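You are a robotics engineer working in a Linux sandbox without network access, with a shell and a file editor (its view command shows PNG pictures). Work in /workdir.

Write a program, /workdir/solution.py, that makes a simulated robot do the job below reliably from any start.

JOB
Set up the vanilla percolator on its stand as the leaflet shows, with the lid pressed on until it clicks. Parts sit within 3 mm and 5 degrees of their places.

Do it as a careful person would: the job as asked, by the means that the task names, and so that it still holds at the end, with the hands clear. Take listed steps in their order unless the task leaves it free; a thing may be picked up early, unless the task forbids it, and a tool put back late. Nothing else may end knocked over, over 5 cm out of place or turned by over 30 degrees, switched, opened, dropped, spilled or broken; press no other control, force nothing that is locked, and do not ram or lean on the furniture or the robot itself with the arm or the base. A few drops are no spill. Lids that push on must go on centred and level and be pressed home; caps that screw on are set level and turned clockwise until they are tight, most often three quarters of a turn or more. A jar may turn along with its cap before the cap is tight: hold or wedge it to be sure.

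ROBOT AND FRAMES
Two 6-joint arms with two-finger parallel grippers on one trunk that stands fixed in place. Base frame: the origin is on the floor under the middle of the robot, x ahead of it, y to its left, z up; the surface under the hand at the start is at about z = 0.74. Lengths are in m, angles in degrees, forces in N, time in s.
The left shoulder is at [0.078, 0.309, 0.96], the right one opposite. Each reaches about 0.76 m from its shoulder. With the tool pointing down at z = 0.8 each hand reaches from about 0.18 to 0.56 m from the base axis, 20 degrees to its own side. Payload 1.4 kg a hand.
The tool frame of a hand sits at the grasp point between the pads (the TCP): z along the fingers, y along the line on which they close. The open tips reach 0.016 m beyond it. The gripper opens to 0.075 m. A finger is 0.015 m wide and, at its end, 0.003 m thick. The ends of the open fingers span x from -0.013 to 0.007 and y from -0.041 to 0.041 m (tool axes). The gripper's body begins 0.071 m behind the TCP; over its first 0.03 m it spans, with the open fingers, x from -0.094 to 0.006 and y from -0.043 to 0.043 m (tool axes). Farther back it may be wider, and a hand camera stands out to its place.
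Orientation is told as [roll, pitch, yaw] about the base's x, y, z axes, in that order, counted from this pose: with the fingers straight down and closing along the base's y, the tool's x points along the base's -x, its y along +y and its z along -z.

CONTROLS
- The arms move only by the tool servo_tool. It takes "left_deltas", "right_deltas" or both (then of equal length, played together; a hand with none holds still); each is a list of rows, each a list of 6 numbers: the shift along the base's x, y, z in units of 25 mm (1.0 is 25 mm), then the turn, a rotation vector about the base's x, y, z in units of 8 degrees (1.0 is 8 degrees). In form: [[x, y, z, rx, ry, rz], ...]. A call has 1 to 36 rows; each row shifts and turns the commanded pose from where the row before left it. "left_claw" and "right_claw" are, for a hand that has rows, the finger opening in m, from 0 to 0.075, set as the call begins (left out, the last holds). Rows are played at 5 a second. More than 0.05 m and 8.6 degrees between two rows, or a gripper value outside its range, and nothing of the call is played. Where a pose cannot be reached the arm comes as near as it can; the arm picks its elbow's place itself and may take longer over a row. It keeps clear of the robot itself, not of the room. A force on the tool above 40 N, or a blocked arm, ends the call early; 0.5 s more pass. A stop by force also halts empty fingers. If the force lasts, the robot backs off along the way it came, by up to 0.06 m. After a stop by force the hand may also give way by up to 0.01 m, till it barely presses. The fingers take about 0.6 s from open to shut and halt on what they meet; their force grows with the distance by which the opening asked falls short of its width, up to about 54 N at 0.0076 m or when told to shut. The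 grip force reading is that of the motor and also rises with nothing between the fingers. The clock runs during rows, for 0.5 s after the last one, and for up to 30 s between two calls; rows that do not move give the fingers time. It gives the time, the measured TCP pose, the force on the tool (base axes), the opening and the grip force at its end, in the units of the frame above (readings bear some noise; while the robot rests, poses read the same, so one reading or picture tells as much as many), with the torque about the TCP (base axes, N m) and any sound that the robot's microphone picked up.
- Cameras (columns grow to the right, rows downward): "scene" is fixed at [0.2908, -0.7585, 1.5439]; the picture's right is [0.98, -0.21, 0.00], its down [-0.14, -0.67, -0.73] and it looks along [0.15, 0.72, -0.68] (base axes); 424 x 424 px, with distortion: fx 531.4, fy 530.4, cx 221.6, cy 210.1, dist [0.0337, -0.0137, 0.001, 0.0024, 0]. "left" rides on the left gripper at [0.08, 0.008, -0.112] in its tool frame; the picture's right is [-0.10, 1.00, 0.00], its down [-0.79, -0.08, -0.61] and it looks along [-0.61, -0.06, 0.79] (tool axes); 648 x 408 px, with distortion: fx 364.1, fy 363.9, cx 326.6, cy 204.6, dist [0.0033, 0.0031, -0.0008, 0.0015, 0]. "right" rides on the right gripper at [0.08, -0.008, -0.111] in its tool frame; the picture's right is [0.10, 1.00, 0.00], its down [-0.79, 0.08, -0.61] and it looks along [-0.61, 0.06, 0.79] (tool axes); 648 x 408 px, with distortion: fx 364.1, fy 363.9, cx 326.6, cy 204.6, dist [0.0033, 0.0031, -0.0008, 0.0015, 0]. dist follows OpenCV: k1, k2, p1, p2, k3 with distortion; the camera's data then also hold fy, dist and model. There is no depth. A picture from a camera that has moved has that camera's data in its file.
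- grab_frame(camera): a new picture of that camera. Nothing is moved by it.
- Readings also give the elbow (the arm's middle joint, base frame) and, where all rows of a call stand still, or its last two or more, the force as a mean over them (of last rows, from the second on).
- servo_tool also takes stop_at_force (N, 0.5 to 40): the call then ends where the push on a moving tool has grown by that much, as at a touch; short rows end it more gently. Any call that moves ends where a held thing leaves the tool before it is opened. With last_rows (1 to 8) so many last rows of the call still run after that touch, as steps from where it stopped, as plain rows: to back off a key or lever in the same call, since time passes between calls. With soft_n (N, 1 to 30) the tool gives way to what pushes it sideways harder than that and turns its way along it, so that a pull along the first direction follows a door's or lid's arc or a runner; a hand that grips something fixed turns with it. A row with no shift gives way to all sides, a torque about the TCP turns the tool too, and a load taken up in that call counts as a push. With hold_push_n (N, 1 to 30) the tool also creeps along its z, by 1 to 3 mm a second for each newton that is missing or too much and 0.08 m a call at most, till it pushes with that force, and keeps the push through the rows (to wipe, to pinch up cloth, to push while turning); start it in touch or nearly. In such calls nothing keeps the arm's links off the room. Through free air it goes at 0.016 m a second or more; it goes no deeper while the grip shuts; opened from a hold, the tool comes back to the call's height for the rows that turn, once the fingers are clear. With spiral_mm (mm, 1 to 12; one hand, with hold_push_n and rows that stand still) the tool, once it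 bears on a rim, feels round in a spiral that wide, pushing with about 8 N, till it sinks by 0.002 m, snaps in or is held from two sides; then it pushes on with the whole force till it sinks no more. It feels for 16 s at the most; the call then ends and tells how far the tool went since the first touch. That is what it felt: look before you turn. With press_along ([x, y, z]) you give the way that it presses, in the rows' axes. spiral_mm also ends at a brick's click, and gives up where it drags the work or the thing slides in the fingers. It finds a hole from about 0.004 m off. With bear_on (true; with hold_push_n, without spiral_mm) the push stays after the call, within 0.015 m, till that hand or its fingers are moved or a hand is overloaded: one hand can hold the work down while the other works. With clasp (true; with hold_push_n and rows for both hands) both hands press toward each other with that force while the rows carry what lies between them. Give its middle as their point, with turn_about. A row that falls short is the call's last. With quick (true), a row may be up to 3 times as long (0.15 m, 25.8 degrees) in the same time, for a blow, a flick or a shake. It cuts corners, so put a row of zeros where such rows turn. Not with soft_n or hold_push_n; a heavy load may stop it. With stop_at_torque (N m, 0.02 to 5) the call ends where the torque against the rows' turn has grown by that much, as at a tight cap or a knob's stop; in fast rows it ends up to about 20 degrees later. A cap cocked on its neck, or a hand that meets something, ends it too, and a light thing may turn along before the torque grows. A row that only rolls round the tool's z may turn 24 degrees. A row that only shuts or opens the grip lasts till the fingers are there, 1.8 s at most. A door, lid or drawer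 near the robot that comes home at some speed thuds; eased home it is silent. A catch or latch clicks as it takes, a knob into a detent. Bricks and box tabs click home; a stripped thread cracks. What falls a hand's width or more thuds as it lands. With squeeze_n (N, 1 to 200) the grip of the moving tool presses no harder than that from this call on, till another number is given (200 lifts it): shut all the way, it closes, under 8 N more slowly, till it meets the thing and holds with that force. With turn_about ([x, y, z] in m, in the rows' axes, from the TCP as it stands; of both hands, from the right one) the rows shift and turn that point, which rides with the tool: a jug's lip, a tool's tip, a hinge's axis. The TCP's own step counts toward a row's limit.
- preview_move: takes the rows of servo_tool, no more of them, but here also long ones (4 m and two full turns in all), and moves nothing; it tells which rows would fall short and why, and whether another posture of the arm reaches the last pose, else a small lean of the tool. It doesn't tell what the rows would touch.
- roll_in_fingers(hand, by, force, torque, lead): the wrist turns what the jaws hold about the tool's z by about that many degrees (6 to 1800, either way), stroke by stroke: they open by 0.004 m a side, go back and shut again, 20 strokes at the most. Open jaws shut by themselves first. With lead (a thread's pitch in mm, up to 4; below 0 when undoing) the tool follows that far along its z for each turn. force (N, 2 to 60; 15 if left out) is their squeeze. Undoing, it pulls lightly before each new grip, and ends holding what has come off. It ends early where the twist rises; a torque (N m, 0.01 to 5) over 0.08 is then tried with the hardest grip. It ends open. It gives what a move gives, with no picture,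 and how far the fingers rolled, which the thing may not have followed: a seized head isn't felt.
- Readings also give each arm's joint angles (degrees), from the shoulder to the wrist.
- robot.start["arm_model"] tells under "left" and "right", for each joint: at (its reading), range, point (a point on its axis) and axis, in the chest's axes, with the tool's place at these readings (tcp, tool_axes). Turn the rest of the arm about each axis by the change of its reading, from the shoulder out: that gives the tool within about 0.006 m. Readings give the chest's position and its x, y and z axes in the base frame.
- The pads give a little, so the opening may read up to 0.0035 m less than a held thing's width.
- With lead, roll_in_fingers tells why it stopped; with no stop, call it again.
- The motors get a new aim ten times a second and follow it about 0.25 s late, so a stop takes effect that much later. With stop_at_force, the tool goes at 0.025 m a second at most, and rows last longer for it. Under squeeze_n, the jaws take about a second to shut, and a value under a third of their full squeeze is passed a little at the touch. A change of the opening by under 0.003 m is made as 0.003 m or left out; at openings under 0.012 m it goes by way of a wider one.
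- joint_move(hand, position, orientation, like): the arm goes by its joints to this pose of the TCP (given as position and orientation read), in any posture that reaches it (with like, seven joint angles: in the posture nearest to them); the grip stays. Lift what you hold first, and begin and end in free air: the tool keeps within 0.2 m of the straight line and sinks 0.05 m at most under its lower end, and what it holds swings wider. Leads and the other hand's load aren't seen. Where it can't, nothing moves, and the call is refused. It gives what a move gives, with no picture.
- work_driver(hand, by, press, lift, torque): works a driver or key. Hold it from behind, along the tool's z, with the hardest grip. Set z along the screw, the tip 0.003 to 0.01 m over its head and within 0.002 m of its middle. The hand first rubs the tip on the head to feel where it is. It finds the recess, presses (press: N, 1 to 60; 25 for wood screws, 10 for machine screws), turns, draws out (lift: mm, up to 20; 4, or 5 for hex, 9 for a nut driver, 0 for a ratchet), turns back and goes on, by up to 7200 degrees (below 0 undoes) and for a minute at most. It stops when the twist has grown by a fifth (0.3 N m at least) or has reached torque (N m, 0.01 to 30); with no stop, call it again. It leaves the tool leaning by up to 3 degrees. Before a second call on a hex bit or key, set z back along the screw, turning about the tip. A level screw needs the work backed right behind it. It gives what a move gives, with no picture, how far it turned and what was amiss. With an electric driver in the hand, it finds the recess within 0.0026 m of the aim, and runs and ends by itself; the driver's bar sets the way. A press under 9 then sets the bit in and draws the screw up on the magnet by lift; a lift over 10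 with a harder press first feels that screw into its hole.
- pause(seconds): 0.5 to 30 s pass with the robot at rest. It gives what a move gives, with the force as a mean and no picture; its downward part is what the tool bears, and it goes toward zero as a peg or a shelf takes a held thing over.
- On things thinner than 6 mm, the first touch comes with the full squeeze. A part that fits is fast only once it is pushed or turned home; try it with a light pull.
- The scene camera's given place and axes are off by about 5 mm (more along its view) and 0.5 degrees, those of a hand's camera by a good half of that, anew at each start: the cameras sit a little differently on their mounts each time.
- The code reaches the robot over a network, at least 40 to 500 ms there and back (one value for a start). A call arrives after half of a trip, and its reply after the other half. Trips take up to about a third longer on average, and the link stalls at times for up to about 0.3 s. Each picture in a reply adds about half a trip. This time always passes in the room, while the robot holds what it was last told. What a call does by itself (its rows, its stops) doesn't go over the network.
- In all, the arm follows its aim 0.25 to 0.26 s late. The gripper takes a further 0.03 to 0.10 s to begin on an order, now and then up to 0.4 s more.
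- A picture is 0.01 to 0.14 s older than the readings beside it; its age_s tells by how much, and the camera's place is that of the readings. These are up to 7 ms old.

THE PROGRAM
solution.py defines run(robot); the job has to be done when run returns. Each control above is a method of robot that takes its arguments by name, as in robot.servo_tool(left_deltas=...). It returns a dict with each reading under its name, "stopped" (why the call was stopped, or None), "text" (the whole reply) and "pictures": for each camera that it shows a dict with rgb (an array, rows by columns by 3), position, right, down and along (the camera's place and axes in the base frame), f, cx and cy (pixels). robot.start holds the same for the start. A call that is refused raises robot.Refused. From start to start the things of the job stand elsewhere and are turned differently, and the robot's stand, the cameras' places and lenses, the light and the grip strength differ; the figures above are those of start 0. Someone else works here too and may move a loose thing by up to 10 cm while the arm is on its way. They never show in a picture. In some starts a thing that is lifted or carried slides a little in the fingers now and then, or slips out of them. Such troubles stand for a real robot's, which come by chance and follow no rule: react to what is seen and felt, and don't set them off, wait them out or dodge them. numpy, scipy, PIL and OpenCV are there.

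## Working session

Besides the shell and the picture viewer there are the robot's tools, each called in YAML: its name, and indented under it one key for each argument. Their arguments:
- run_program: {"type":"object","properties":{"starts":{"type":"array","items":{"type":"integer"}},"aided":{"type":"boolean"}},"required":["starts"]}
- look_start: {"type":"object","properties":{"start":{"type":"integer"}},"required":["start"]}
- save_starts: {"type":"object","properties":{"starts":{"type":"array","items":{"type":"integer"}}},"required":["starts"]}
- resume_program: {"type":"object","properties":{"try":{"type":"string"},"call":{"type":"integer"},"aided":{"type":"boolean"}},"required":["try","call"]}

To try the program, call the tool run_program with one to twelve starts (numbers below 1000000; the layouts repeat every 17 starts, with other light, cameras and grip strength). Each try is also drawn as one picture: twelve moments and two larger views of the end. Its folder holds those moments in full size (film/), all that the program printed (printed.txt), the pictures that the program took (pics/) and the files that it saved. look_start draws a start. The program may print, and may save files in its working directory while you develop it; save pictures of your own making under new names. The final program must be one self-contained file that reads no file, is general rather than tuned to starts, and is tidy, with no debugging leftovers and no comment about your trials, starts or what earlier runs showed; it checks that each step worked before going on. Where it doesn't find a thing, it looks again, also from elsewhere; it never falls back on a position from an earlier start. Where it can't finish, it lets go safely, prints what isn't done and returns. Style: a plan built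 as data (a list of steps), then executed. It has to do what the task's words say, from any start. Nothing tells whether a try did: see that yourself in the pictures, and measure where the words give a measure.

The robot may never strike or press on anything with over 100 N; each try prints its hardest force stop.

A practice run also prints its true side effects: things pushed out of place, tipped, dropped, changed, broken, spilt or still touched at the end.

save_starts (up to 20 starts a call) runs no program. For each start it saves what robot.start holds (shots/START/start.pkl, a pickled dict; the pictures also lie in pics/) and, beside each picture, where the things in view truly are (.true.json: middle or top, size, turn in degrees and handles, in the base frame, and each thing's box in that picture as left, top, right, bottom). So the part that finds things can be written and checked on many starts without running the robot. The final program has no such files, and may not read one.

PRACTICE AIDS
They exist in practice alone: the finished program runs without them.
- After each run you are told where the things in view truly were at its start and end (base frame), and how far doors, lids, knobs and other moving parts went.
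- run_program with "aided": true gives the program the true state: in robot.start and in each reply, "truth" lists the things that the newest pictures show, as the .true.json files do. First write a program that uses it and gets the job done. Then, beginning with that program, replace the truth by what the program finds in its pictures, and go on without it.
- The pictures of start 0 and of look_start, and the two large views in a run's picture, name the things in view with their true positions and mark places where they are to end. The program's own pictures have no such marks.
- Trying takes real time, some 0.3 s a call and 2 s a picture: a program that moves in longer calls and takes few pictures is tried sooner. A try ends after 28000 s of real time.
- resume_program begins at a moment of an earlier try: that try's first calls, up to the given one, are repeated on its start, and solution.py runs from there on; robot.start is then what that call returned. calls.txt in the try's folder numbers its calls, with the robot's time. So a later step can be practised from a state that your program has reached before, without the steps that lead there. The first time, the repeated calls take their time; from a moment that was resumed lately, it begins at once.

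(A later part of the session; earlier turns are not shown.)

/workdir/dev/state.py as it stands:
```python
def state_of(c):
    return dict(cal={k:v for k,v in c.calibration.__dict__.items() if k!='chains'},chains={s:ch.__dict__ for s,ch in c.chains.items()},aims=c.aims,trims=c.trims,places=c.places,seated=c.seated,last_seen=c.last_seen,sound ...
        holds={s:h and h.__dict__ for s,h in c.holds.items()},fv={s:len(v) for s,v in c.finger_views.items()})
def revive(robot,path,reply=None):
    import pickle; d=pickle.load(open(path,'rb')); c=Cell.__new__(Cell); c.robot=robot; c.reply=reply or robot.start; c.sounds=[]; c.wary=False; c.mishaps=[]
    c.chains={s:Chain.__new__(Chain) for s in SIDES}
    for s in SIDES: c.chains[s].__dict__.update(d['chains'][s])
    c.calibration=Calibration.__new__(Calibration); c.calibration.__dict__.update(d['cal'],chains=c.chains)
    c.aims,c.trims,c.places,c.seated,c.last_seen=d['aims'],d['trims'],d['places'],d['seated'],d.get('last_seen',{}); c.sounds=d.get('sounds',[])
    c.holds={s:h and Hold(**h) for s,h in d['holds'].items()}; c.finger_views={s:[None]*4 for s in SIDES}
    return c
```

```bash
cd /workdir; ls runs | tail -30; wc -l src/*
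```

```text
027_start139
027_start140
027_start146
027_start154
027_start156
027_start95
028_start136
028_start138
028_start142
028_start143
028_start144
028_start145
028_start147
028_start148
028_start149
028_start150
028_start157
028_start163
029_start159
029_start160
029_start161
029_start162
029_start164
029_start165
029_start166
029_start167
029_start168
029_start169
029_start172
029_start174
   133 src/a_geom.py
    58 src/b_chain.py
   181 src/c_shapes.py
    98 src/d_models.py
   242 src/e_vision.py
   222 src/f2_find.py
   154 src/f_calib.py
   378 src/g_cell.py
   195 src/h_search.py
   281 src/i_plan.py
   303 src/j_work.py
   170 src/k_run.py
  2415 total
```

```bash
cd /workdir; cat src/h_search.py
```

```text
# ---------------------------------------------------------------- keeping track of the parts

SEARCH_ORDER = ("plate", "basket", "disc", "lid", "sieve", "body", "beaker")
# Where the left hand looks to see its half of the bench (x, y, distance in mm; elevation in degrees).
LOOKOUTS = [(0, 0, 360, 48), (-140, 110, 290, 70), (-140, 320, 290, 70), (-30, 230, 310, 55),
            (60, 330, 310, 48), (90, 70, 300, 45)]
OUTER_LOOKOUTS = [(-30, 540, 320, 55), (-190, 560, 290, 72), (-250, 300, 280, 80), (-250, 40, 280, 75)]
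CLEAR, DIM = 0.53, 0.36


def look_at(cell, side, point, distance, elevation, **options):
    """A view of a point from well above the things on the bench, or None."""
    cell.park(other(side))
    with cell.warily():
        tool = cell.vantage(side, point, distance, elevation, **options)
        if tool is None or cell.route(side, tool) is None:
            return None
        cell.travel(side, tool, OPEN)
    view = cell.look(side)
    return view if view.placed else None


def sides_near(cell, point):
    return sorted(SIDES, key=lambda side: length(point - cell.shoulder(side)))


def bearing(view, point):
    return unit(point - origin(view.pose))


def track(name, pose, doubt, views, wider=None, guesses=(), enough=0.55):
    """The fit of a part that ought to be near a pose. If that is poor, guesses and a wider search may beat it."""
    cameras = [view.pose for view in views]

    def judge(twists, reach):
        return weigh(name, nudged(pose, twists), views, reach)

    def rival(room, start, handicap):
        fit = align(SHAPES[name], pose, room, views, [4, 2.5, 2.5, 1.5, 1, 1], (start, cameras))
        in_sight = min(1, (fit.shown.sum() + 10) / (first.shown.sum() + 10))
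        return fit.quality * in_sight + 0.4 * (colour_match(name, fit.pose, views) - colour) - handicap, fit

    first = align(SHAPES[name], pose, doubt, views, [4, 4, 2.5, 2.5, 1.5, 1, 1])
    colour = colour_match(name, first.pose, views)
    fits = [(first.quality, first)] + [rival(4 * doubt, guess, 0.05) for guess in guesses]
    for room, needed in [(9 * doubt, enough)] + ([] if wider is None else [(wider, enough - 0.1)]):
        if max(fit.quality for _, fit in fits) < needed:
            twists = likely_twists(room, judge, (20, 12, 9, 6, 3), 600, 3)
            fits += [rival(room, nudged(pose, twist), 0.1) for twist in twists]
    return max(fits, key=lambda found: found[0])[1]


def convincing(fit):
    return fit.quality > CLEAR and fit.matched.sum() > 70 and (fit.cover > 0.3).sum() > 1


def recall(cell, name, views):
    """The fit of a lost part that is in its seat or where it was last seen after all, or None."""
    for pose in (cell.last_seen[name], seat_of(cell, name)) if name in cell.last_seen else ():
        near = facing(name, pose, views)[:3]
        fit = near and track(name, pose, about_middle(name, 2, 3), near)
        if fit and convincing(fit) and colour_match(name, fit.pose, near) > 0.5:
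            return fit
    return None


def least_turned(pose):
    """A part looks the same after half a turn. Of the two poses, this is the one nearer to how it will sit."""
    return pose @ spin(math.pi * (pose[0, 0] < 0))


def identify(cell, views, thorough):
    """Enters the missing parts that the views show clearly, and returns points where others may be."""
    hints = []
    for name in [name for name in SEARCH_ORDER if name in cell.missing()]:
        for view in views:
            for shape, pose in [(RIG, WORLD)] + cell.things()[1:]:
                view.explain(shape, pose)
        tilts = (LEANING_TILTS if thorough else {}) | RESTING_TILTS[name]
        fit = recall(cell, name, views) or spot(name, views, cell.things(), tilts)
        if fit and convincing(fit):
            cell.places[name] = least_turned(fit.pose)
        elif fit and fit.quality > DIM:
            hints.append(middle_of(name, fit.pose))
    for view in views:
        view.cached.clear()
    return hints


def look_round(cell, point, views, count):
    """Adds views of a point, from other directions than the views so far."""
    for side in [sides_near(cell, point)[0]] * count + sides_near(cell, point)[1:]:
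        apart = [bearing(view, point) for view in views if len(facing("disc", frame(point), [view]))]
        view = look_at(cell, side, point, 0.28, 58 * DEG, apart=apart[-3:]) if count else None
        if view:
            views.append(view)
            count -= 1


def survey(cell, lookouts, varied):
    """Views of the whole bench."""
    views = []
    for side, sense in (("right", -1), ("left", 1)):
        for x, y, distance, elevation in lookouts:
            point = np.array([x, sense * y, 15]) * MM
            if point[1] > WORK_AREA[0, 1]:
                apart = [bearing(view, point) for view in views[-1:]] if varied else []
                view = look_at(cell, side, point, distance * MM, elevation * DEG, apart=apart)
                views += [view] if view else []
    return views


def search(cell):
    """Looks for all missing parts: first where one was last seen, then ever more widely and thoroughly."""
    for attempt in range(5):
        if not cell.missing():
            return
        name, views, thorough = cell.missing()[0], [], attempt > 1
        if attempt == 0 and name in cell.last_seen:
            point = middle_of(name, cell.last_seen[name])
            point[2] = origin(seat_of(cell, name))[2] if length(point[:2]) < 0.05 else 0.02
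            look_round(cell, point, views, 2)
        else:
            views = survey(cell, LOOKOUTS + OUTER_LOOKOUTS * thorough, varied=attempt == 3)
        for hint in identify(cell, views, thorough):
            if cell.missing():
                look_round(cell, hint, views, 2)
                identify(cell, views[-2:] + facing("disc", frame(hint), views[:-2])[:2], thorough)
    if cell.missing():
        raise Impasse(f"cannot find the {' and the '.join(cell.missing())}")


def refit(name, pose, views, shift=2.0, angle=3.0):
    widths = [8, 6, 4, 4, 2.5, 1.5, 1, 1] if shift > 2.5 else [4, 2.5, 2.5, 1.5, 1, 1]
    return align(SHAPES[name], pose, about_middle(name, shift, angle), views, widths)


def review(cell, view):
    """Raises Trouble if the view shows that a loose part is no longer where it was."""
    for name in [name for name in cell.places if name not in cell.seated]:
        if facing(name, cell.places[name], [view]):
            fit = refit(name, cell.places[name], [view])
            if fit.cover[0] > 0.55 and fit.shown[0] > 40 and fit.quality < 0.3:
                cell.lose(name)
    if cell.missing():
        raise Trouble(f"the {cell.missing()[0]} has been moved")


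def sight_rest(cell, name, views):
    """Measures a part that rests and returns its shift. It counts as lost if the views do not show it there."""
    fit = track(name, cell.places[name], about_middle(name, 1.5, 2), views)
    if fit.shown.sum() > 40 and fit.quality < 0.36:
        cell.lose(name)
        raise Trouble(f"the {name} is not where it was")
    shift = length(middle_of(name, fit.pose) - middle_of(name, cell.places[name]))
    cell.places[name] = fit.pose
    if name == "beaker" and lies(fit.pose):
        flipped = refit(name, end_over_end(name, fit.pose), views).pose
        if np.mean([rim_gleam(flipped, view) - rim_gleam(fit.pose, view) for view in views]) > 0.025:
            cell.places[name] = flipped
            raise Trouble("the beaker's mouth is at its other end")
    return shift


def sight_load(cell, side, views):
    """Measures how a part sits in the fingers. Tells whether the views showed it."""
    hold, tool = cell.holds[side], cell.tool(side)
    carry = np.kron(np.eye(2), hold.grip[:3, :3].T)
    carry[:3, 3:] = -hold.grip[:3, :3].T @ skew(origin(hold.grip))
    slides = shifted(tool @ hold.grip, np.outer([4, 8, 12], -UP) * MM)
    fit = track(hold.name, tool @ hold.grip, carry @ spread([2, 1, 2], [1.5, 4, 1.5]) @ carry.T, views,
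                carry @ spread([7, 1.5, 7], [3, 25, 3]) @ carry.T, slides)
    if fit.quality < 0.38 or fit.matched.sum() < 25:
        return False
    hold.grip = inverse(tool) @ fit.pose
    return True


def check_ends(cell):
    """Looks along the axis of a lying basket to tell its filled end from its bottom."""
    pose, views = cell.places["basket"], []
    middle = middle_of("basket", pose)
    for side in sides_near(cell, middle):
        along = axis_of(pose) * np.sign(dot(axis_of(pose), middle - cell.shoulder(side)))
        for sense in (1, -1):
            view = look_at(cell, side, middle, 0.25, 42 * DEG, heading=math.atan2(*(sense * along)[1::-1]), pull=6)
            if view:
                review(cell, view)
                views.append(view)
                pose = refit("basket", pose, views).pose
                ways = pose, end_over_end("basket", pose)
                matches = [colour_match("basket", way, views) for way in ways]
                cell.places["basket"] = ways[np.argmax(matches)]
                if abs(matches[0] - matches[1]) > 0.2:
                    return
```

```bash
cd /workdir; cat src/j_work.py src/k_run.py
```

```text
# ---------------------------------------------------------------- handling the parts

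SQUEEZE = 30
FIRM_TOUCH = 12
HAND_ROOM = 140 * MM


def preview(cell, side, name, tool):
    """Makes sure from above that all is as it was, before a hand goes down to a pose at a part. Returns the views."""
    ahead = axis_of(tool) - tool[:3, 0]
    view = look_at(cell, side, middle_of(name, cell.places[name]), 0.25, 58 * DEG,
                   heading=math.atan2(ahead[1], ahead[0]))
    if view:
        review(cell, view)
        if sight_rest(cell, name, [view]) > 6 * MM:
            raise Trouble(f"the {name} has shifted")
    return [view] if view else []


def take(cell, move):
    """Grips a part and lifts it clear."""
    side, name, width = move.side, move.hold.name, move.hold.width

    def grasp(share=0):
        return shifted(cell.places[name] @ move.grasp, share * move.way_in)

    views = preview(cell, side, name, grasp())
    cell.travel(side, grasp(1), wide(width))
    cell.settle(side, grasp(1), 3 * MM, 4 * MM, 3 * MM)
    away = cell.tool(side)
    try:
        for share in (0.3, 0):
            views.append(cell.look(side))
            review(cell, views[-1])
            pose = cell.places[name]
            if sight_rest(cell, name, views[-1:]) > 5 * MM:
                raise Trouble(f"the {name} has shifted")
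            cell.places[name] = refit(name, pose, views).pose
            cell.glide(side, grasp(share), 5 * MM, 3)
            cell.settle(side, grasp(share), 1.5 * MM, (1.2 + 6 * share) * MM, 2 * MM)
        if not width - 7.5 * MM < cell.grip(side, 0, squeeze_n=SQUEEZE) < width + 7.5 * MM:
            cell.grip(side, wide(width))
            cell.lose(name)
            raise Trouble(f"the fingers missed the {name}")
    except Trouble:
        cell.glide(side, away)
        raise
    pose, cell.sounds = cell.places.pop(name), []
    cell.holds[side] = Hold(name, inverse(cell.tool(side)) @ pose @ move.grasp @ move.hold.grip, cell.opening(side))
    rise = LIFT
    if length(origin(pose)[:2]) < 20 * MM:
        rise = max(rise, (origin(seat_of(cell, name)) - origin(pose))[2] + SEATS[name].clear * MM + 8 * MM)
    lifted = shifted(cell.tool(side), UP * rise)
    cell.trim(side, np.r_[UP * 2 * LOAD_SAG, 0, 0, 0])
    cell.glide(side, lifted, 4 * MM)
    sight_load(cell, side, [cell.look(side)])


def post_observer(cell, side, name, pose):
    """Brings the other hand's camera to where it sees a part from the side. Tells whether it is there."""
    mate, point = other(side), point_at(pose, [0, 0, 10 * MM])
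    own = unit((point - origin(cell.calibration.camera(side, cell.reading(side)))) * [1, 1, 0])
    across = np.cross(UP, own) * np.sign(dot(np.cross(UP, own), point - cell.shoulder(mate)))
    blockers = [(shape, place) for shape, place in cell.blockers(mate) if shape is not SHAPES[name]]
    tool = cell.vantage(mate, point, 0.26, 28 * DEG, subject=(SHAPES[name], pose, blockers),
                        heading=math.atan2(across[1], across[0]), pull=2)
    if tool is None or cell.route(mate, tool) is None:
        return False
    cell.travel(mate, tool, OPEN)
    return True


class Descent:
    """A held part on its way down to its seat, or to a resting place if one is given."""

    def __init__(self, cell, side, release, seat, rest=None):
        self.cell, self.side, self.seat, self.rest, self.eyes = cell, side, seat, rest, [side]
        self.hold, self.support = cell.holds[side], cell.places.get(seat.onto)
        self.rotation, self.way_out, self.drop = release

    def place(self):
        return seat_of(self.cell, self.hold.name) if self.rest is None else self.rest

    def goal(self, height):
        """The tool's pose with the part that far over its place. Past the last opening it makes for the middle."""
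        gates = np.array(self.seat.gates or [0]) * MM
        aim = np.clip(height, 0, gates.max())
        position = point_at(self.place(), UP * aim) + UP * (height - aim)
        if self.seat.onto and height < gates.min():
            position[:2] *= 0.5 + 0.5 * aim / gates.min()
        return frame(position, self.rotation) @ inverse(self.hold.grip)

    def tip(self):
        return origin(self.hold.grip)

    def height(self):
        return point_at(self.cell.tool(self.side), self.tip())[2] - origin(self.place())[2]

    def feasible(self):
        """Whether the hand can still go all the way down, as the part now sits in it."""
        cell, tools = self.cell, self.goal(self.drop + 3 * MM)[None]
        angles, room = cell.posture(self.side, tools)
        gaps = cell.clearance(self.side, tools, self.hold.width, angles=angles, parked=True)
        return room[0] > 0 and gaps[0] > -2 * MM

    def views(self):
        """Fresh views, placed by the part on which this one is to sit."""
        cell, onto = self.cell, self.seat.onto
        views = [cell.look(side) for side in self.eyes]
        if onto:
            fit = track(onto, self.support, about_middle(onto, [0.8, 0.8, 0.4], 1.2), views, enough=0.3)
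            if fit.quality > 0.45 and fit.matched.sum() > 22:
                cell.places[onto] = fit.pose
                for view, camera in zip(views, fit.cameras):
                    view.pose, view.doubt = camera, spread(0.1, 0.02)
            elif fit.quality < 0.2 and fit.shown.sum() > 80:
                cell.lose(onto)
                raise Trouble(f"the {onto} is no longer in its seat")
        return views

    def hover(self, height, across):
        self.cell.glide(self.side, self.goal(height), 4 * MM, 3)
        self.cell.settle(self.side, self.goal(height), across, 1.5 * MM, 2.5 * MM, self.tip())

    def sink(self, height):
        """Goes down to a height, easing the part past a rim that it meets. Tells whether it got there."""
        cell, side, goal = self.cell, self.side, self.goal(height)
        cell.glide(side, goal, 3 * MM, 3)
        for nudge in range(6):
            miss = cell.miss(side, goal, self.tip())
            if self.height() < max(height + 2.8 * MM, self.drop + 2.2 * MM):
                cell.trim(side, miss * [0.5, 0.5, 0.7, 0, 0, 0])
                return True
            if cell.reply[side + "_wrist_force"][2] > FIRM_TOUCH:
                break
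            stir = rotate(spin(2.4 * nudge), [0.5 * MM * nudge, 0, 0])
            cell.trim(side, np.r_[1.3 * miss[:2], -0.8 * MM, 0, 0, 0])
            cell.glide(side, shifted(goal, stir), rows=3)
        return False

    def sink_by_stages(self, height):
        top = self.height()
        stages = np.linspace(top, height, 1 + math.ceil(abs(top - height) / (15 * MM)))[1:]
        return all(self.sink(stage) for stage in stages)

    def lower(self):
        """Takes the part from over its place down to it, measuring before each opening."""
        for gate in np.array(self.seat.gates) * MM:
            if gate > self.drop:
                if self.height() > gate + 16 * MM and not self.sink_by_stages(gate + 12 * MM):
                    return False
                self.hover(gate + 4 * MM, 1.5 * MM)
                sight_load(self.cell, self.side, self.views())
                self.cell.settle(self.side, self.goal(gate + 4 * MM), 0.8 * MM, 2 * MM, 3 * MM, self.tip(), 4)
                if not self.sink(max(gate - 4.5 * MM, self.drop - MM)):
                    return False
        slack = min([8, *(gate / 2 for gate in self.seat.gates)]) * MM
        return self.sink_by_stages(self.drop - MM) or self.height() < self.drop + slack

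    def enter(self):
        """Brings the part over its place and down into it."""
        cell, side, name = self.cell, self.side, self.hold.name
        top = self.seat.clear * MM + HOVER
        cell.park(other(side))
        cell.travel(side, self.goal(top + 4 * MM))
        cell.settle(side, self.goal(top + 4 * MM), 3 * MM, 5 * MM, 5 * MM, self.tip())
        if post_observer(cell, side, name, cell.tool(side) @ self.hold.grip):
            self.eyes.append(other(side))
        for _ in range(4):
            if not sight_load(cell, side, self.views()) and self.rest is None:
                raise Trouble(f"cannot see how the {name} sits in the fingers")
            if not self.feasible():
                raise Trouble(f"the {name} has turned in the fingers")
            self.hover(top - 5 * MM, 1.5 * MM)
            try:
                if self.lower():
                    return
            except Trouble:
                self.back_out(top)
                raise
            self.back_out(top)
        raise Trouble(f"the {name} does not go in")

    def back_out(self, top):
        """Goes straight up again, with the part or, if it has slipped, without it."""
        cell, side = self.cell, self.side
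        if not cell.holds[side]:
            cell.grip(side, loose(self.hold.width))
        cell.trim(side, np.r_[UP * 5 * MM, 0, 0, 0])
        cell.glide(side, shifted(cell.tool(side), UP * max(0, top + 6 * MM - self.height())), 4 * MM)

    def run(self):
        """Sets the part down, lets go and measures where it has come to rest."""
        cell, side, name = self.cell, self.side, self.hold.name
        self.enter()
        tool = cell.tool(side)
        cell.places[name], cell.holds[side] = shifted(tool @ self.hold.grip, -UP * self.height()), None
        cell.grip(side, loose(self.hold.width))
        cell.trim(side, np.r_[UP * 4 * MM, 0, 0, 0])
        cell.glide(side, shifted(tool, self.way_out), 5 * MM)
        sight_rest(cell, name, self.views())


def set_down(cell, side, wish=None):
    """Leaves a held part on free ground; if it can be, in the pose that is wished."""
    name = cell.holds[side].name
    pose = cell.tool(side) @ cell.holds[side].grip
    steady = ([] if wish is None else [wish]) + free_rests(cell, name, pose)
    for rests, drop in (steady, 0), (steady, 9), (free_rests(cell, name, pose, [tilt_of(pose) / DEG]), 0):
        for rest in rests:
            in_cup = name == "body" and length(origin(rest) - origin(BODY_IN_CUP)) < MM
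            seat = Seat(clear=30, gates=(10,), drop=drop) if in_cup else Seat(clear=drop, drop=drop)
            release = best_release(cell, side, rest, seat)
            if release:
                return Descent(cell, side, release, seat, rest).run()
    raise Trouble(f"there is no place to set the {name} down")


def empty_hands(cell):
    for side in SIDES:
        if cell.holds[side]:
            set_down(cell, side)


def present_stances(cell, name):
    """The stances round a part as it rests now."""
    if name == "basket" and lies(cell.places[name]):
        check_ends(cell)
    return Stances(cell, name, cell.places[name])


def drag_disc(cell, side, tool, pull):
    """Slides the disc nearer, with the fingertips in its hole."""
    grasp = frame(-origin(cell.places["disc"])) @ tool

    def over(height):
        return shifted(grasp, origin(cell.places["disc"]) + UP * height * MM)

    preview(cell, side, "disc", tool)
    cell.grip(side, MM)
    cell.travel(side, over(28))
    cell.settle(side, over(28), 3 * MM, 4 * MM, 3 * MM)
    if sight_rest(cell, "disc", [cell.look(side)]) > 6 * MM:
        raise Trouble("the disc has shifted")
    cell.glide(side, over(6), 5 * MM)
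    cell.settle(side, over(6), point=UP * 16 * MM)
    cell.glide(side, over(-14), 4 * MM)
    cell.places["disc"] = shifted(cell.places["disc"], pull)
    try:
        cell.glide(side, over(-14), 3 * MM)
    finally:
        cell.glide(side, shifted(cell.tool(side), UP * 35 * MM), 5 * MM)
    cell.lose("disc")
    search(cell)


def relay(cell, start, end):
    """Puts a part where it can be gripped in a way that suits its seat. Tells whether it was moved."""
    move, drags = best_relay(cell, start, end), 0
    while not move and start.name == "disc" and drags < 3 and (drag := best_drag(cell)):
        drag_disc(cell, *drag)
        move, drags = best_relay(cell, present_stances(cell, "disc"), end), drags + 1
    if move:
        take(cell, move)
        set_down(cell, move.side, move.goal)
    return bool(move or drags)


def neighbours(cell, point):
    """The loose parts within a hand's room of a point, the nearest first."""
    gaps = {name: length(middle_of(name, pose) - point) for name, pose in cell.places.items()}
    return [name for name in sorted(gaps, key=gaps.get) if gaps[name] < HAND_ROOM and name not in cell.seated]


def make_room(cell, name):
    """Looks anew at all that is near a part which no hand can get at, and sets one of its neighbours aside."""
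    middle = middle_of(name, cell.places[name])
    for part in neighbours(cell, middle):
        cell.lose(part)
    search(cell)
    for part in [part for part in neighbours(cell, middle) if part != name]:
        start = present_stances(cell, part)
        for rest in free_rests(cell, part, start.pose):
            if length(middle_of(part, rest) - middle) > HAND_ROOM:
                move = best_move(start, Stances(cell, part, rest, holding=True), COST_LIMIT / 2)
                if move:
                    take(cell, move)
                    return set_down(cell, move.side, move.goal)


def fetch(cell, name):
    """Takes a part up in a grip with which it can be put in its seat, and returns the hand."""
    empty_hands(cell)
    for _ in range(4):
        start, end = present_stances(cell, name), seat_stances(cell, name)
        move = best_move(start, end)
        if move:
            take(cell, move)
            return move.side
        if not relay(cell, start, end):
            make_room(cell, name)
            break
    raise Trouble(f"no hand can bring the {name} to its seat")
# ---------------------------------------------------------------- pressing

# The arm is soft, so a command straight down would push at a slant and tip the percolator over.
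# Each joint is therefore offset by just what its share of the wanted force takes.
JOINT_STIFFNESS = np.array([80, 80, 80, 10, 10, 10.0])  # N m per radian
FINGERTIP = np.array([5, 0, 16]) * MM
LID_TOP = 43.4 * MM
PRESS_FORCES = np.arange(4, 37, 4)


def clicked(cell):
    return any(word in sound for sound in cell.sounds for word in ("snap", "click"))


def pressing_stance(cell):
    """The hand and the most upright tool pose with which both fingertips rest on the lid, beside its knob."""
    top = point_at(cell.places["lid"], UP * LID_TOP)
    for lean in np.arange(20, 50, 2) * DEG:
        for side in sides_near(cell, top):
            ahead = unit((top - cell.shoulder(side)) * [1, 1, 0])
            tool = tool_pose(top - 12 * MM * ahead, lean, math.atan2(ahead[1], ahead[0])) @ frame(-FINGERTIP)
            if cell.posture(side, np.array([tool, shifted(tool, UP * 22 * MM)]))[1].min() > 4 * DEG:
                return side, tool, ahead
    raise Impasse("no hand reaches the top of the lid")


def push(cell, side, direction):
    """Pushes with the fingertips, harder step by step, till a click is heard or they start to wander."""
    chain, base, touch = cell.chains[side], inverse(cell.calibration.world_from_base()), cell.tool(side)
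    angles = chain.solve(cell.reading(side))[0]
    links = chain.links(angles)
    levers = point_at(base @ touch, FINGERTIP) - point_at(links, chain.points)
    give = dot(np.cross(levers, rotate(base, direction)), rotate(links, chain.axes)) / JOINT_STIFFNESS
    reached = 0
    for force in PRESS_FORCES:
        cell.play(side, chain.pose(angles + np.outer(np.linspace(reached, force, 5)[1:], give)))
        reached = force
        if clicked(cell) or length(cell.miss(side, touch, FINGERTIP)[:2]) > 7 * MM:
            break
    cell.play(side, chain.pose(angles + np.outer(np.linspace(reached, 0, 12)[1:], give)))


# ---------------------------------------------------------------- the job

ATTEMPTS = 7


def make_way(cell):
    """Sets forward any part that the growing percolator would put out of reach."""
    empty_hands(cell)
    for index, name in enumerate(SEATS):
        if index and length(middle_of(name, cell.places[name])[:2]) < 0.2:
            with cell.supposing({below: seat_of(cell, below) for below in list(SEATS)[:index]}):
                end = seat_stances(cell, name)
                shut_in = not best_move(Stances(cell, name, cell.places[name]), end, COST_LIMIT / 2)
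            if shut_in:
                relay(cell, present_stances(cell, name), end)


def install(cell, name):
    """Puts a part in its seat."""
    if not in_seat(cell, name):
        side = cell.holder(name) or fetch(cell, name)
        hold = cell.holds[side]
        hold.tries += 1
        release = best_release(cell, side, frame(origin(seat_of(cell, name))), SEATS[name])
        if not release or hold.tries > 2:
            set_down(cell, side)
            raise Trouble(f"the {name} needs a new grip")
        Descent(cell, side, release, SEATS[name]).run()
        if not in_seat(cell, name):
            raise Trouble(f"the {name} does not sit right")
    if name not in cell.seated:
        cell.seated.append(name)


def views_of_stack(cell):
    point = middle_of("body", cell.places["body"]) + UP * 0.02
    views = [view for side in SIDES if (view := look_at(cell, side, point, 0.3, 25 * DEG))]
    if not views:
        raise Trouble("neither hand gets a view of the percolator")
    return views


def press_lid(cell):
    """Presses the lid down till it clicks."""
    if clicked(cell):
        return
    side, tool, ahead = pressing_stance(cell)
    cell.park(other(side))
    cell.travel(side, shifted(tool, UP * 22 * MM), 28 * MM)
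    try:
        for height, across in ((22 * MM, 2.5 * MM), (5 * MM, 1.5 * MM)):
            cell.glide(side, shifted(tool, UP * height), 4 * MM)
            cell.settle(side, shifted(tool, UP * height), across, point=FINGERTIP)
        cell.glide(side, shifted(tool, -UP * 3 * MM), 2 * MM)
        push(cell, side, ahead * math.tan(10 * DEG) - UP)
    finally:
        cell.trims[side] = np.zeros(6)
        cell.glide(side, shifted(tool, UP * 25 * MM), 6 * MM)
    if not clicked(cell):
        sight_rest(cell, "lid", views_of_stack(cell))
        if not in_seat(cell, "lid"):
            cell.unseat("lid")
        raise Trouble("the lid has not clicked")


def inspect(cell):
    """Looks at the finished percolator from both sides."""
    views = views_of_stack(cell)
    for name in ("lid", "body", "plate"):
        sight_rest(cell, name, views)
        if not in_seat(cell, name):
            raise Impasse(f"the {name} is out of its seat")


def withdraw(cell):
    """Leaves nothing in the hands, and takes them clear of everything."""
    for side in SIDES:
        for action in (set_down, Cell.park) if cell.holds[side] else (Cell.park,):
            try:
                action(cell, side)
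            except (Trouble, cell.robot.Refused) as trouble:
                print(f"While withdrawing: {trouble}.")


@dataclass(frozen=True)
class Step:
    text: str
    action: Callable
    parts: tuple = ()


PLAN = [Step("find the parts", search),
        Step("bring hidden parts forward", make_way),
        Step("stand the beaker in the ring", install, ("beaker",)),
        Step("put the bridge plate on the pins", install, ("plate",)),
        Step("hang the body in the plate", install, ("body",)),
        Step("lower the sieve into the body", install, ("sieve",)),
        Step("slide the basket over the stem", install, ("basket",)),
        Step("put the spreader disc on the stem", install, ("disc",)),
        Step("put the lid on", install, ("lid",)),
        Step("press the lid till it clicks", press_lid),
        Step("check the percolator", inspect)]


def execute(cell, plan):
    """Works through the steps, going back to one that has come undone. Returns those that are left."""
    index, failures = 0, Counter()
    while index < len(plan) and failures[index] < ATTEMPTS:
        step = plan[index]
        try:
            search(cell)
            step.action(cell, *step.parts)
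            index += 1
        except (Trouble, cell.robot.Refused) as trouble:
            print(f"Trying to {step.text}: {trouble}.")
            failures[index] += 1
            index = next((number for number in range(index) if not set(plan[number].parts) <= set(cell.seated)), index)
        except Impasse as impasse:
            print(f"Giving up: {impasse}.")
            break
    return plan[index:]


def run(robot):
    cell = Cell(robot)
    left = execute(cell, PLAN)
    withdraw(cell)
    print("Not done: " + "; ".join(step.text for step in left) + "." if left else "The percolator is set up.")
```

```bash
cd /workdir; grep -H "END GRIP\|FORCED ROOM" runs/029_*/log.txt | cut -c1-200 | head -60
```

```text
runs/029_start159/log.txt:FORCED ROOM disc ['disc']
runs/029_start160/log.txt:FORCED ROOM plate ['plate']
runs/029_start161/log.txt:FORCED END GRIP beaker
runs/029_start161/log.txt:END GRIP result True
runs/029_start161/log.txt:FORCED ROOM basket ['basket']
runs/029_start162/log.txt:FORCED END GRIP basket
runs/029_start162/log.txt:END GRIP result True
runs/029_start162/log.txt:FORCED ROOM disc ['disc']
runs/029_start165/log.txt:FORCED ROOM disc ['disc']
runs/029_start166/log.txt:FORCED END GRIP beaker
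runs/029_start166/log.txt:FORCED END GRIP beaker
runs/029_start166/log.txt:END GRIP result True
runs/029_start166/log.txt:FORCED ROOM plate ['plate']
runs/029_start166/log.txt:FORCED END GRIP basket
runs/029_start166/log.txt:END GRIP result False
runs/029_start167/log.txt:FORCED END GRIP beaker
runs/029_start167/log.txt:END GRIP result True
runs/029_start169/log.txt:FORCED END GRIP beaker
runs/029_start169/log.txt:END GRIP result False
runs/029_start174/log.txt:FORCED END GRIP beaker
runs/029_start174/log.txt:FORCED END GRIP beaker
runs/029_start174/log.txt:FORCED END GRIP beaker
runs/029_start174/log.txt:END GRIP result True
runs/029_start174/log.txt:FORCED END GRIP basket
runs/029_start174/log.txt:END GRIP result False
runs/029_start174/log.txt:FORCED ROOM disc ['disc']
```

```bash
cd /workdir; cat runs/029_start172/printed.txt | cut -c1-200 | tail -40; grep -n "moved\|shifted" runs/029_start172/log.txt | cut -c1-200; cat dev/t44.py | head -60
```

```text
Trying to stand the beaker in the ring: the beaker was dropped.
Trying to stand the beaker in the ring: the beaker's mouth is at its other end.
Trying to stand the beaker in the ring: the beaker has shifted.
Trying to stand the beaker in the ring: the beaker has shifted.
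Trying to stand the beaker in the ring: the disc has been moved.
Trying to stand the beaker in the ring: the disc has been moved.
Trying to stand the beaker in the ring: the disc has been moved.
LEFT ['stand the beaker in the ring'] 365 54
23:  #29 sight_rest beaker q0.71 m[118]/[156] [-111.6 119.1  0.3] tilt 0.2 moved [-0.6 -0.3 0.4] 0.2deg ERR [-0.5 0.0 0.1] truetilt 0
26:  #32 sight_rest beaker q0.60 m[99]/[156] [-111.4 119.6  0.3] tilt 1.0 moved [ 0.2 0.5 -0.0] 0.8deg ERR [-0.4 0.1 0.1] truetilt 0
29:  #35 sight_rest beaker q0.57 m[94]/[156] [-111.3 119.7  0.2] tilt 1.1 moved [ 0.2 0.3 -0.1] 0.5deg ERR [-0.4 0.2 -0.0] truetilt 0
33:  #39 sight_load beaker q0.52 m[81]/[146] [-113.7 117.4  27.9] tilt 0.2 moved [-0.6 0.0 0.5] 0.8deg ERR [-0.8 -0.7 0.7] truetilt 1
43:  #47 recall beaker q0.19 m[37 24]/[156 156] [-142.1  81.3  93.8] tilt 0.8 moved [-0.9 -0.8 -0.0] 0.9deg ERR [ 97.3  7.3 105.6] truetilt 90
44:  #47 recall beaker q0.24 m[30 40]/[139 138] [-0.4 0.2 16.0] tilt 1.2 moved [-0.4 0.2 -0.3] 1.2deg ERR [238.0 -73.8 27.8] truetilt 90
48:  #51 recall beaker q0.50 m[83]/[156] [-146.2  67.4  91.4] tilt 31.8 moved [ -5.0 -14.6 -2.4] 31.7deg ERR [92.8 8.1 99.0] truetilt 90
49:  #51 recall beaker q0.22 m[33]/[139] [-0.3 0.1 15.7] tilt 2.5 moved [-0.3 0.1 -0.6] 2.5deg ERR [237.5 -73.9 27.4] truetilt 90
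65:  #77 recall beaker q0.27 m[45 45 22]/[154 156  85] [-131.5  81.7  92.0] tilt 22.0 moved [ 9.7 -0.3 -1.8] 21.8deg ERR [ 97.3  5.6 101.8] truetilt 90
66:  #77 recall beaker q0.27 m[37 38 45]/[144 143 143] [ 0.8 0.0 15.7] tilt 0.5 moved [ 0.8 0.0 -0.6] 0.5deg ERR [239.5 -74.1 27.5] truetilt 90
72:  #79 sight_rest beaker q0.58 m[96]/[156] [-268.0  72.8  15.7] tilt 90.4 moved [-1.0 1.0 0.1] 1.5deg ERR [-1.2 0.1 -0.5] truetilt 90
81:  #82 sight_rest beaker q0.56 m[92]/[156] [-211.3  76.0  17.0] tilt 89.9 moved [-0.3 -0.0 0.2] 0.4deg ERR [ 0.0 -0.0 1.1] truetilt 90
83:  #84 sight_rest beaker q0.64 m[106]/[156] [-211.1  74.4  18.7] tilt 89.4 moved [ 0.2 -1.6 1.6] 1.0deg ERR [ 0.2 -1.2 2.9] truetilt 90
87:  #88 sight_rest beaker q0.58 m[97]/[156] [-211.7  75.6  18.6] tilt 89.6 moved [0.1 0.2 0.6] 0.3deg ERR [-0.4 -0.2 2.8] truetilt 90
93:  #94 sight_load beaker q0.55 m[84]/[142] [-213.1  74.5  48.4] tilt 89.1 moved [ 0.1 0.2 -0.4] 0.3deg ERR [-0.8 -0.3 2.8] truetilt 90
97:  #100 sight_load beaker q0.56 m[84 61]/[142 109] [-248.3  81.7  38.6] tilt 90.7 moved [-0.7 0.5 -0.3] 0.1deg ERR [-0.5 1.6 1.3] truetilt 91
103:  #107 sight_rest beaker q0.58 m[100  74]/[156 132] [-247.5  81.8  17.8] tilt 89.9 moved [-0.5 1.1 1.4] 0.5deg ERR [-0.7 2.6 1.8] truetilt 90
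108:  #111 sight_rest beaker q0.57 m[94]/[156] [-248.4  80.6  17.6] tilt 90.1 moved [-0.9 -1.3 -0.1] 0.9deg ERR [-1.6 0.9 1.6] truetilt 90
110:  #113 sight_rest beaker q0.62 m[103]/[156] [-243.7  79.8  10.6] tilt 88.0 moved [ 4.7 -0.8 -7.1] 2.3deg ERR [ 3.1 0.5 -4.5] truetilt 90
111:TROUBLE the beaker has shifted
113:PRINT Trying to stand the beaker in the ring: the beaker has shifted.
118:  #116 sight_rest beaker q0.58 m[96]/[156] [-247.9  80.1  17.5] tilt 90.9 moved [-4.2 0.3 6.9] 3.1deg ERR [-1.1 0.4 1.0] truetilt 90
119:TROUBLE the beaker has shifted
120:PRINT Trying to stand the beaker in the ring: the beaker has shifted.
125:TROUBLE the disc has been moved
126:PRINT Trying to stand the beaker in the ring: the disc has been moved.
129:  #122 recall disc q0.85 m[92 94]/[102 107] [151.6 111.7 -0.1] tilt 0.5 moved [ 0.2 0.4 -0.3] 0.4deg ERR [ 0.6 0.7 -0.1] truetilt 0
135:TROUBLE the disc has been moved
136:PRINT Trying to stand the beaker in the ring: the disc has been moved.
139:  #128 recall disc q0.85 m[91 94]/[102 107] [151.6 111.7 -0.2] tilt 0.6 moved [ 0.0 -0.0 -0.1] 0.1deg ERR [ 0.6 0.7 -0.2] truetilt 0
145:TROUBLE the disc has been moved
146:PRINT Trying to stand the beaker in the ring: the disc has been moved.
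"""why no grip: t44.py RUN STATE part"""
from core import *; import pickle,sys,time
exec(open('/workdir/dev/state.py').read())
class R: start=None
def state(run,n):
    f=open(f'/workdir/runs/{run}/rec.pkl','rb'); reply=None
    for i in range(n+1):
        _,k,r=pickle.load(f)
        if 'left_position' in r: reply=r
    return revive(R,f'/workdir/runs/{run}/state_{n}.pkl',reply)
def why(c,name):
    A=Stances(c,name,c.places[name]); full=c.obstacles
    print('middle',(middle_of(name,c.places[name])*1e3).round(),'axis',axis_of(c.places[name]).round(2),'base',(point_at(inverse(c.calibration.world_from_base()),middle_of(name,c.places[name]))*1e3).round())
    obs=full([name]); names=['GROUND','FIX','NEIGH','TRUNK']+[n for n in c.places if n!=name]
    for s in SIDES:
        print(s,'reachable',np.isfinite(A.costs[s]).sum())
        for drop in [None]+list(range(len(names))):
            c.obstacles=lambda without=():[o for i,o in enumerate(obs) if i!=drop]; A.known={}
            b=[A.best(s,g)[0] for g in range(len(A.tools))]
            print('   without',drop is not None and names[drop],'n',np.isfinite(b).sum(),'best %.1f'%min(b))
    c.obstacles=full
if __name__=='__main__':
    c=state(sys.argv[1],int(sys.argv[2])); why(c,sys.argv[3])
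```

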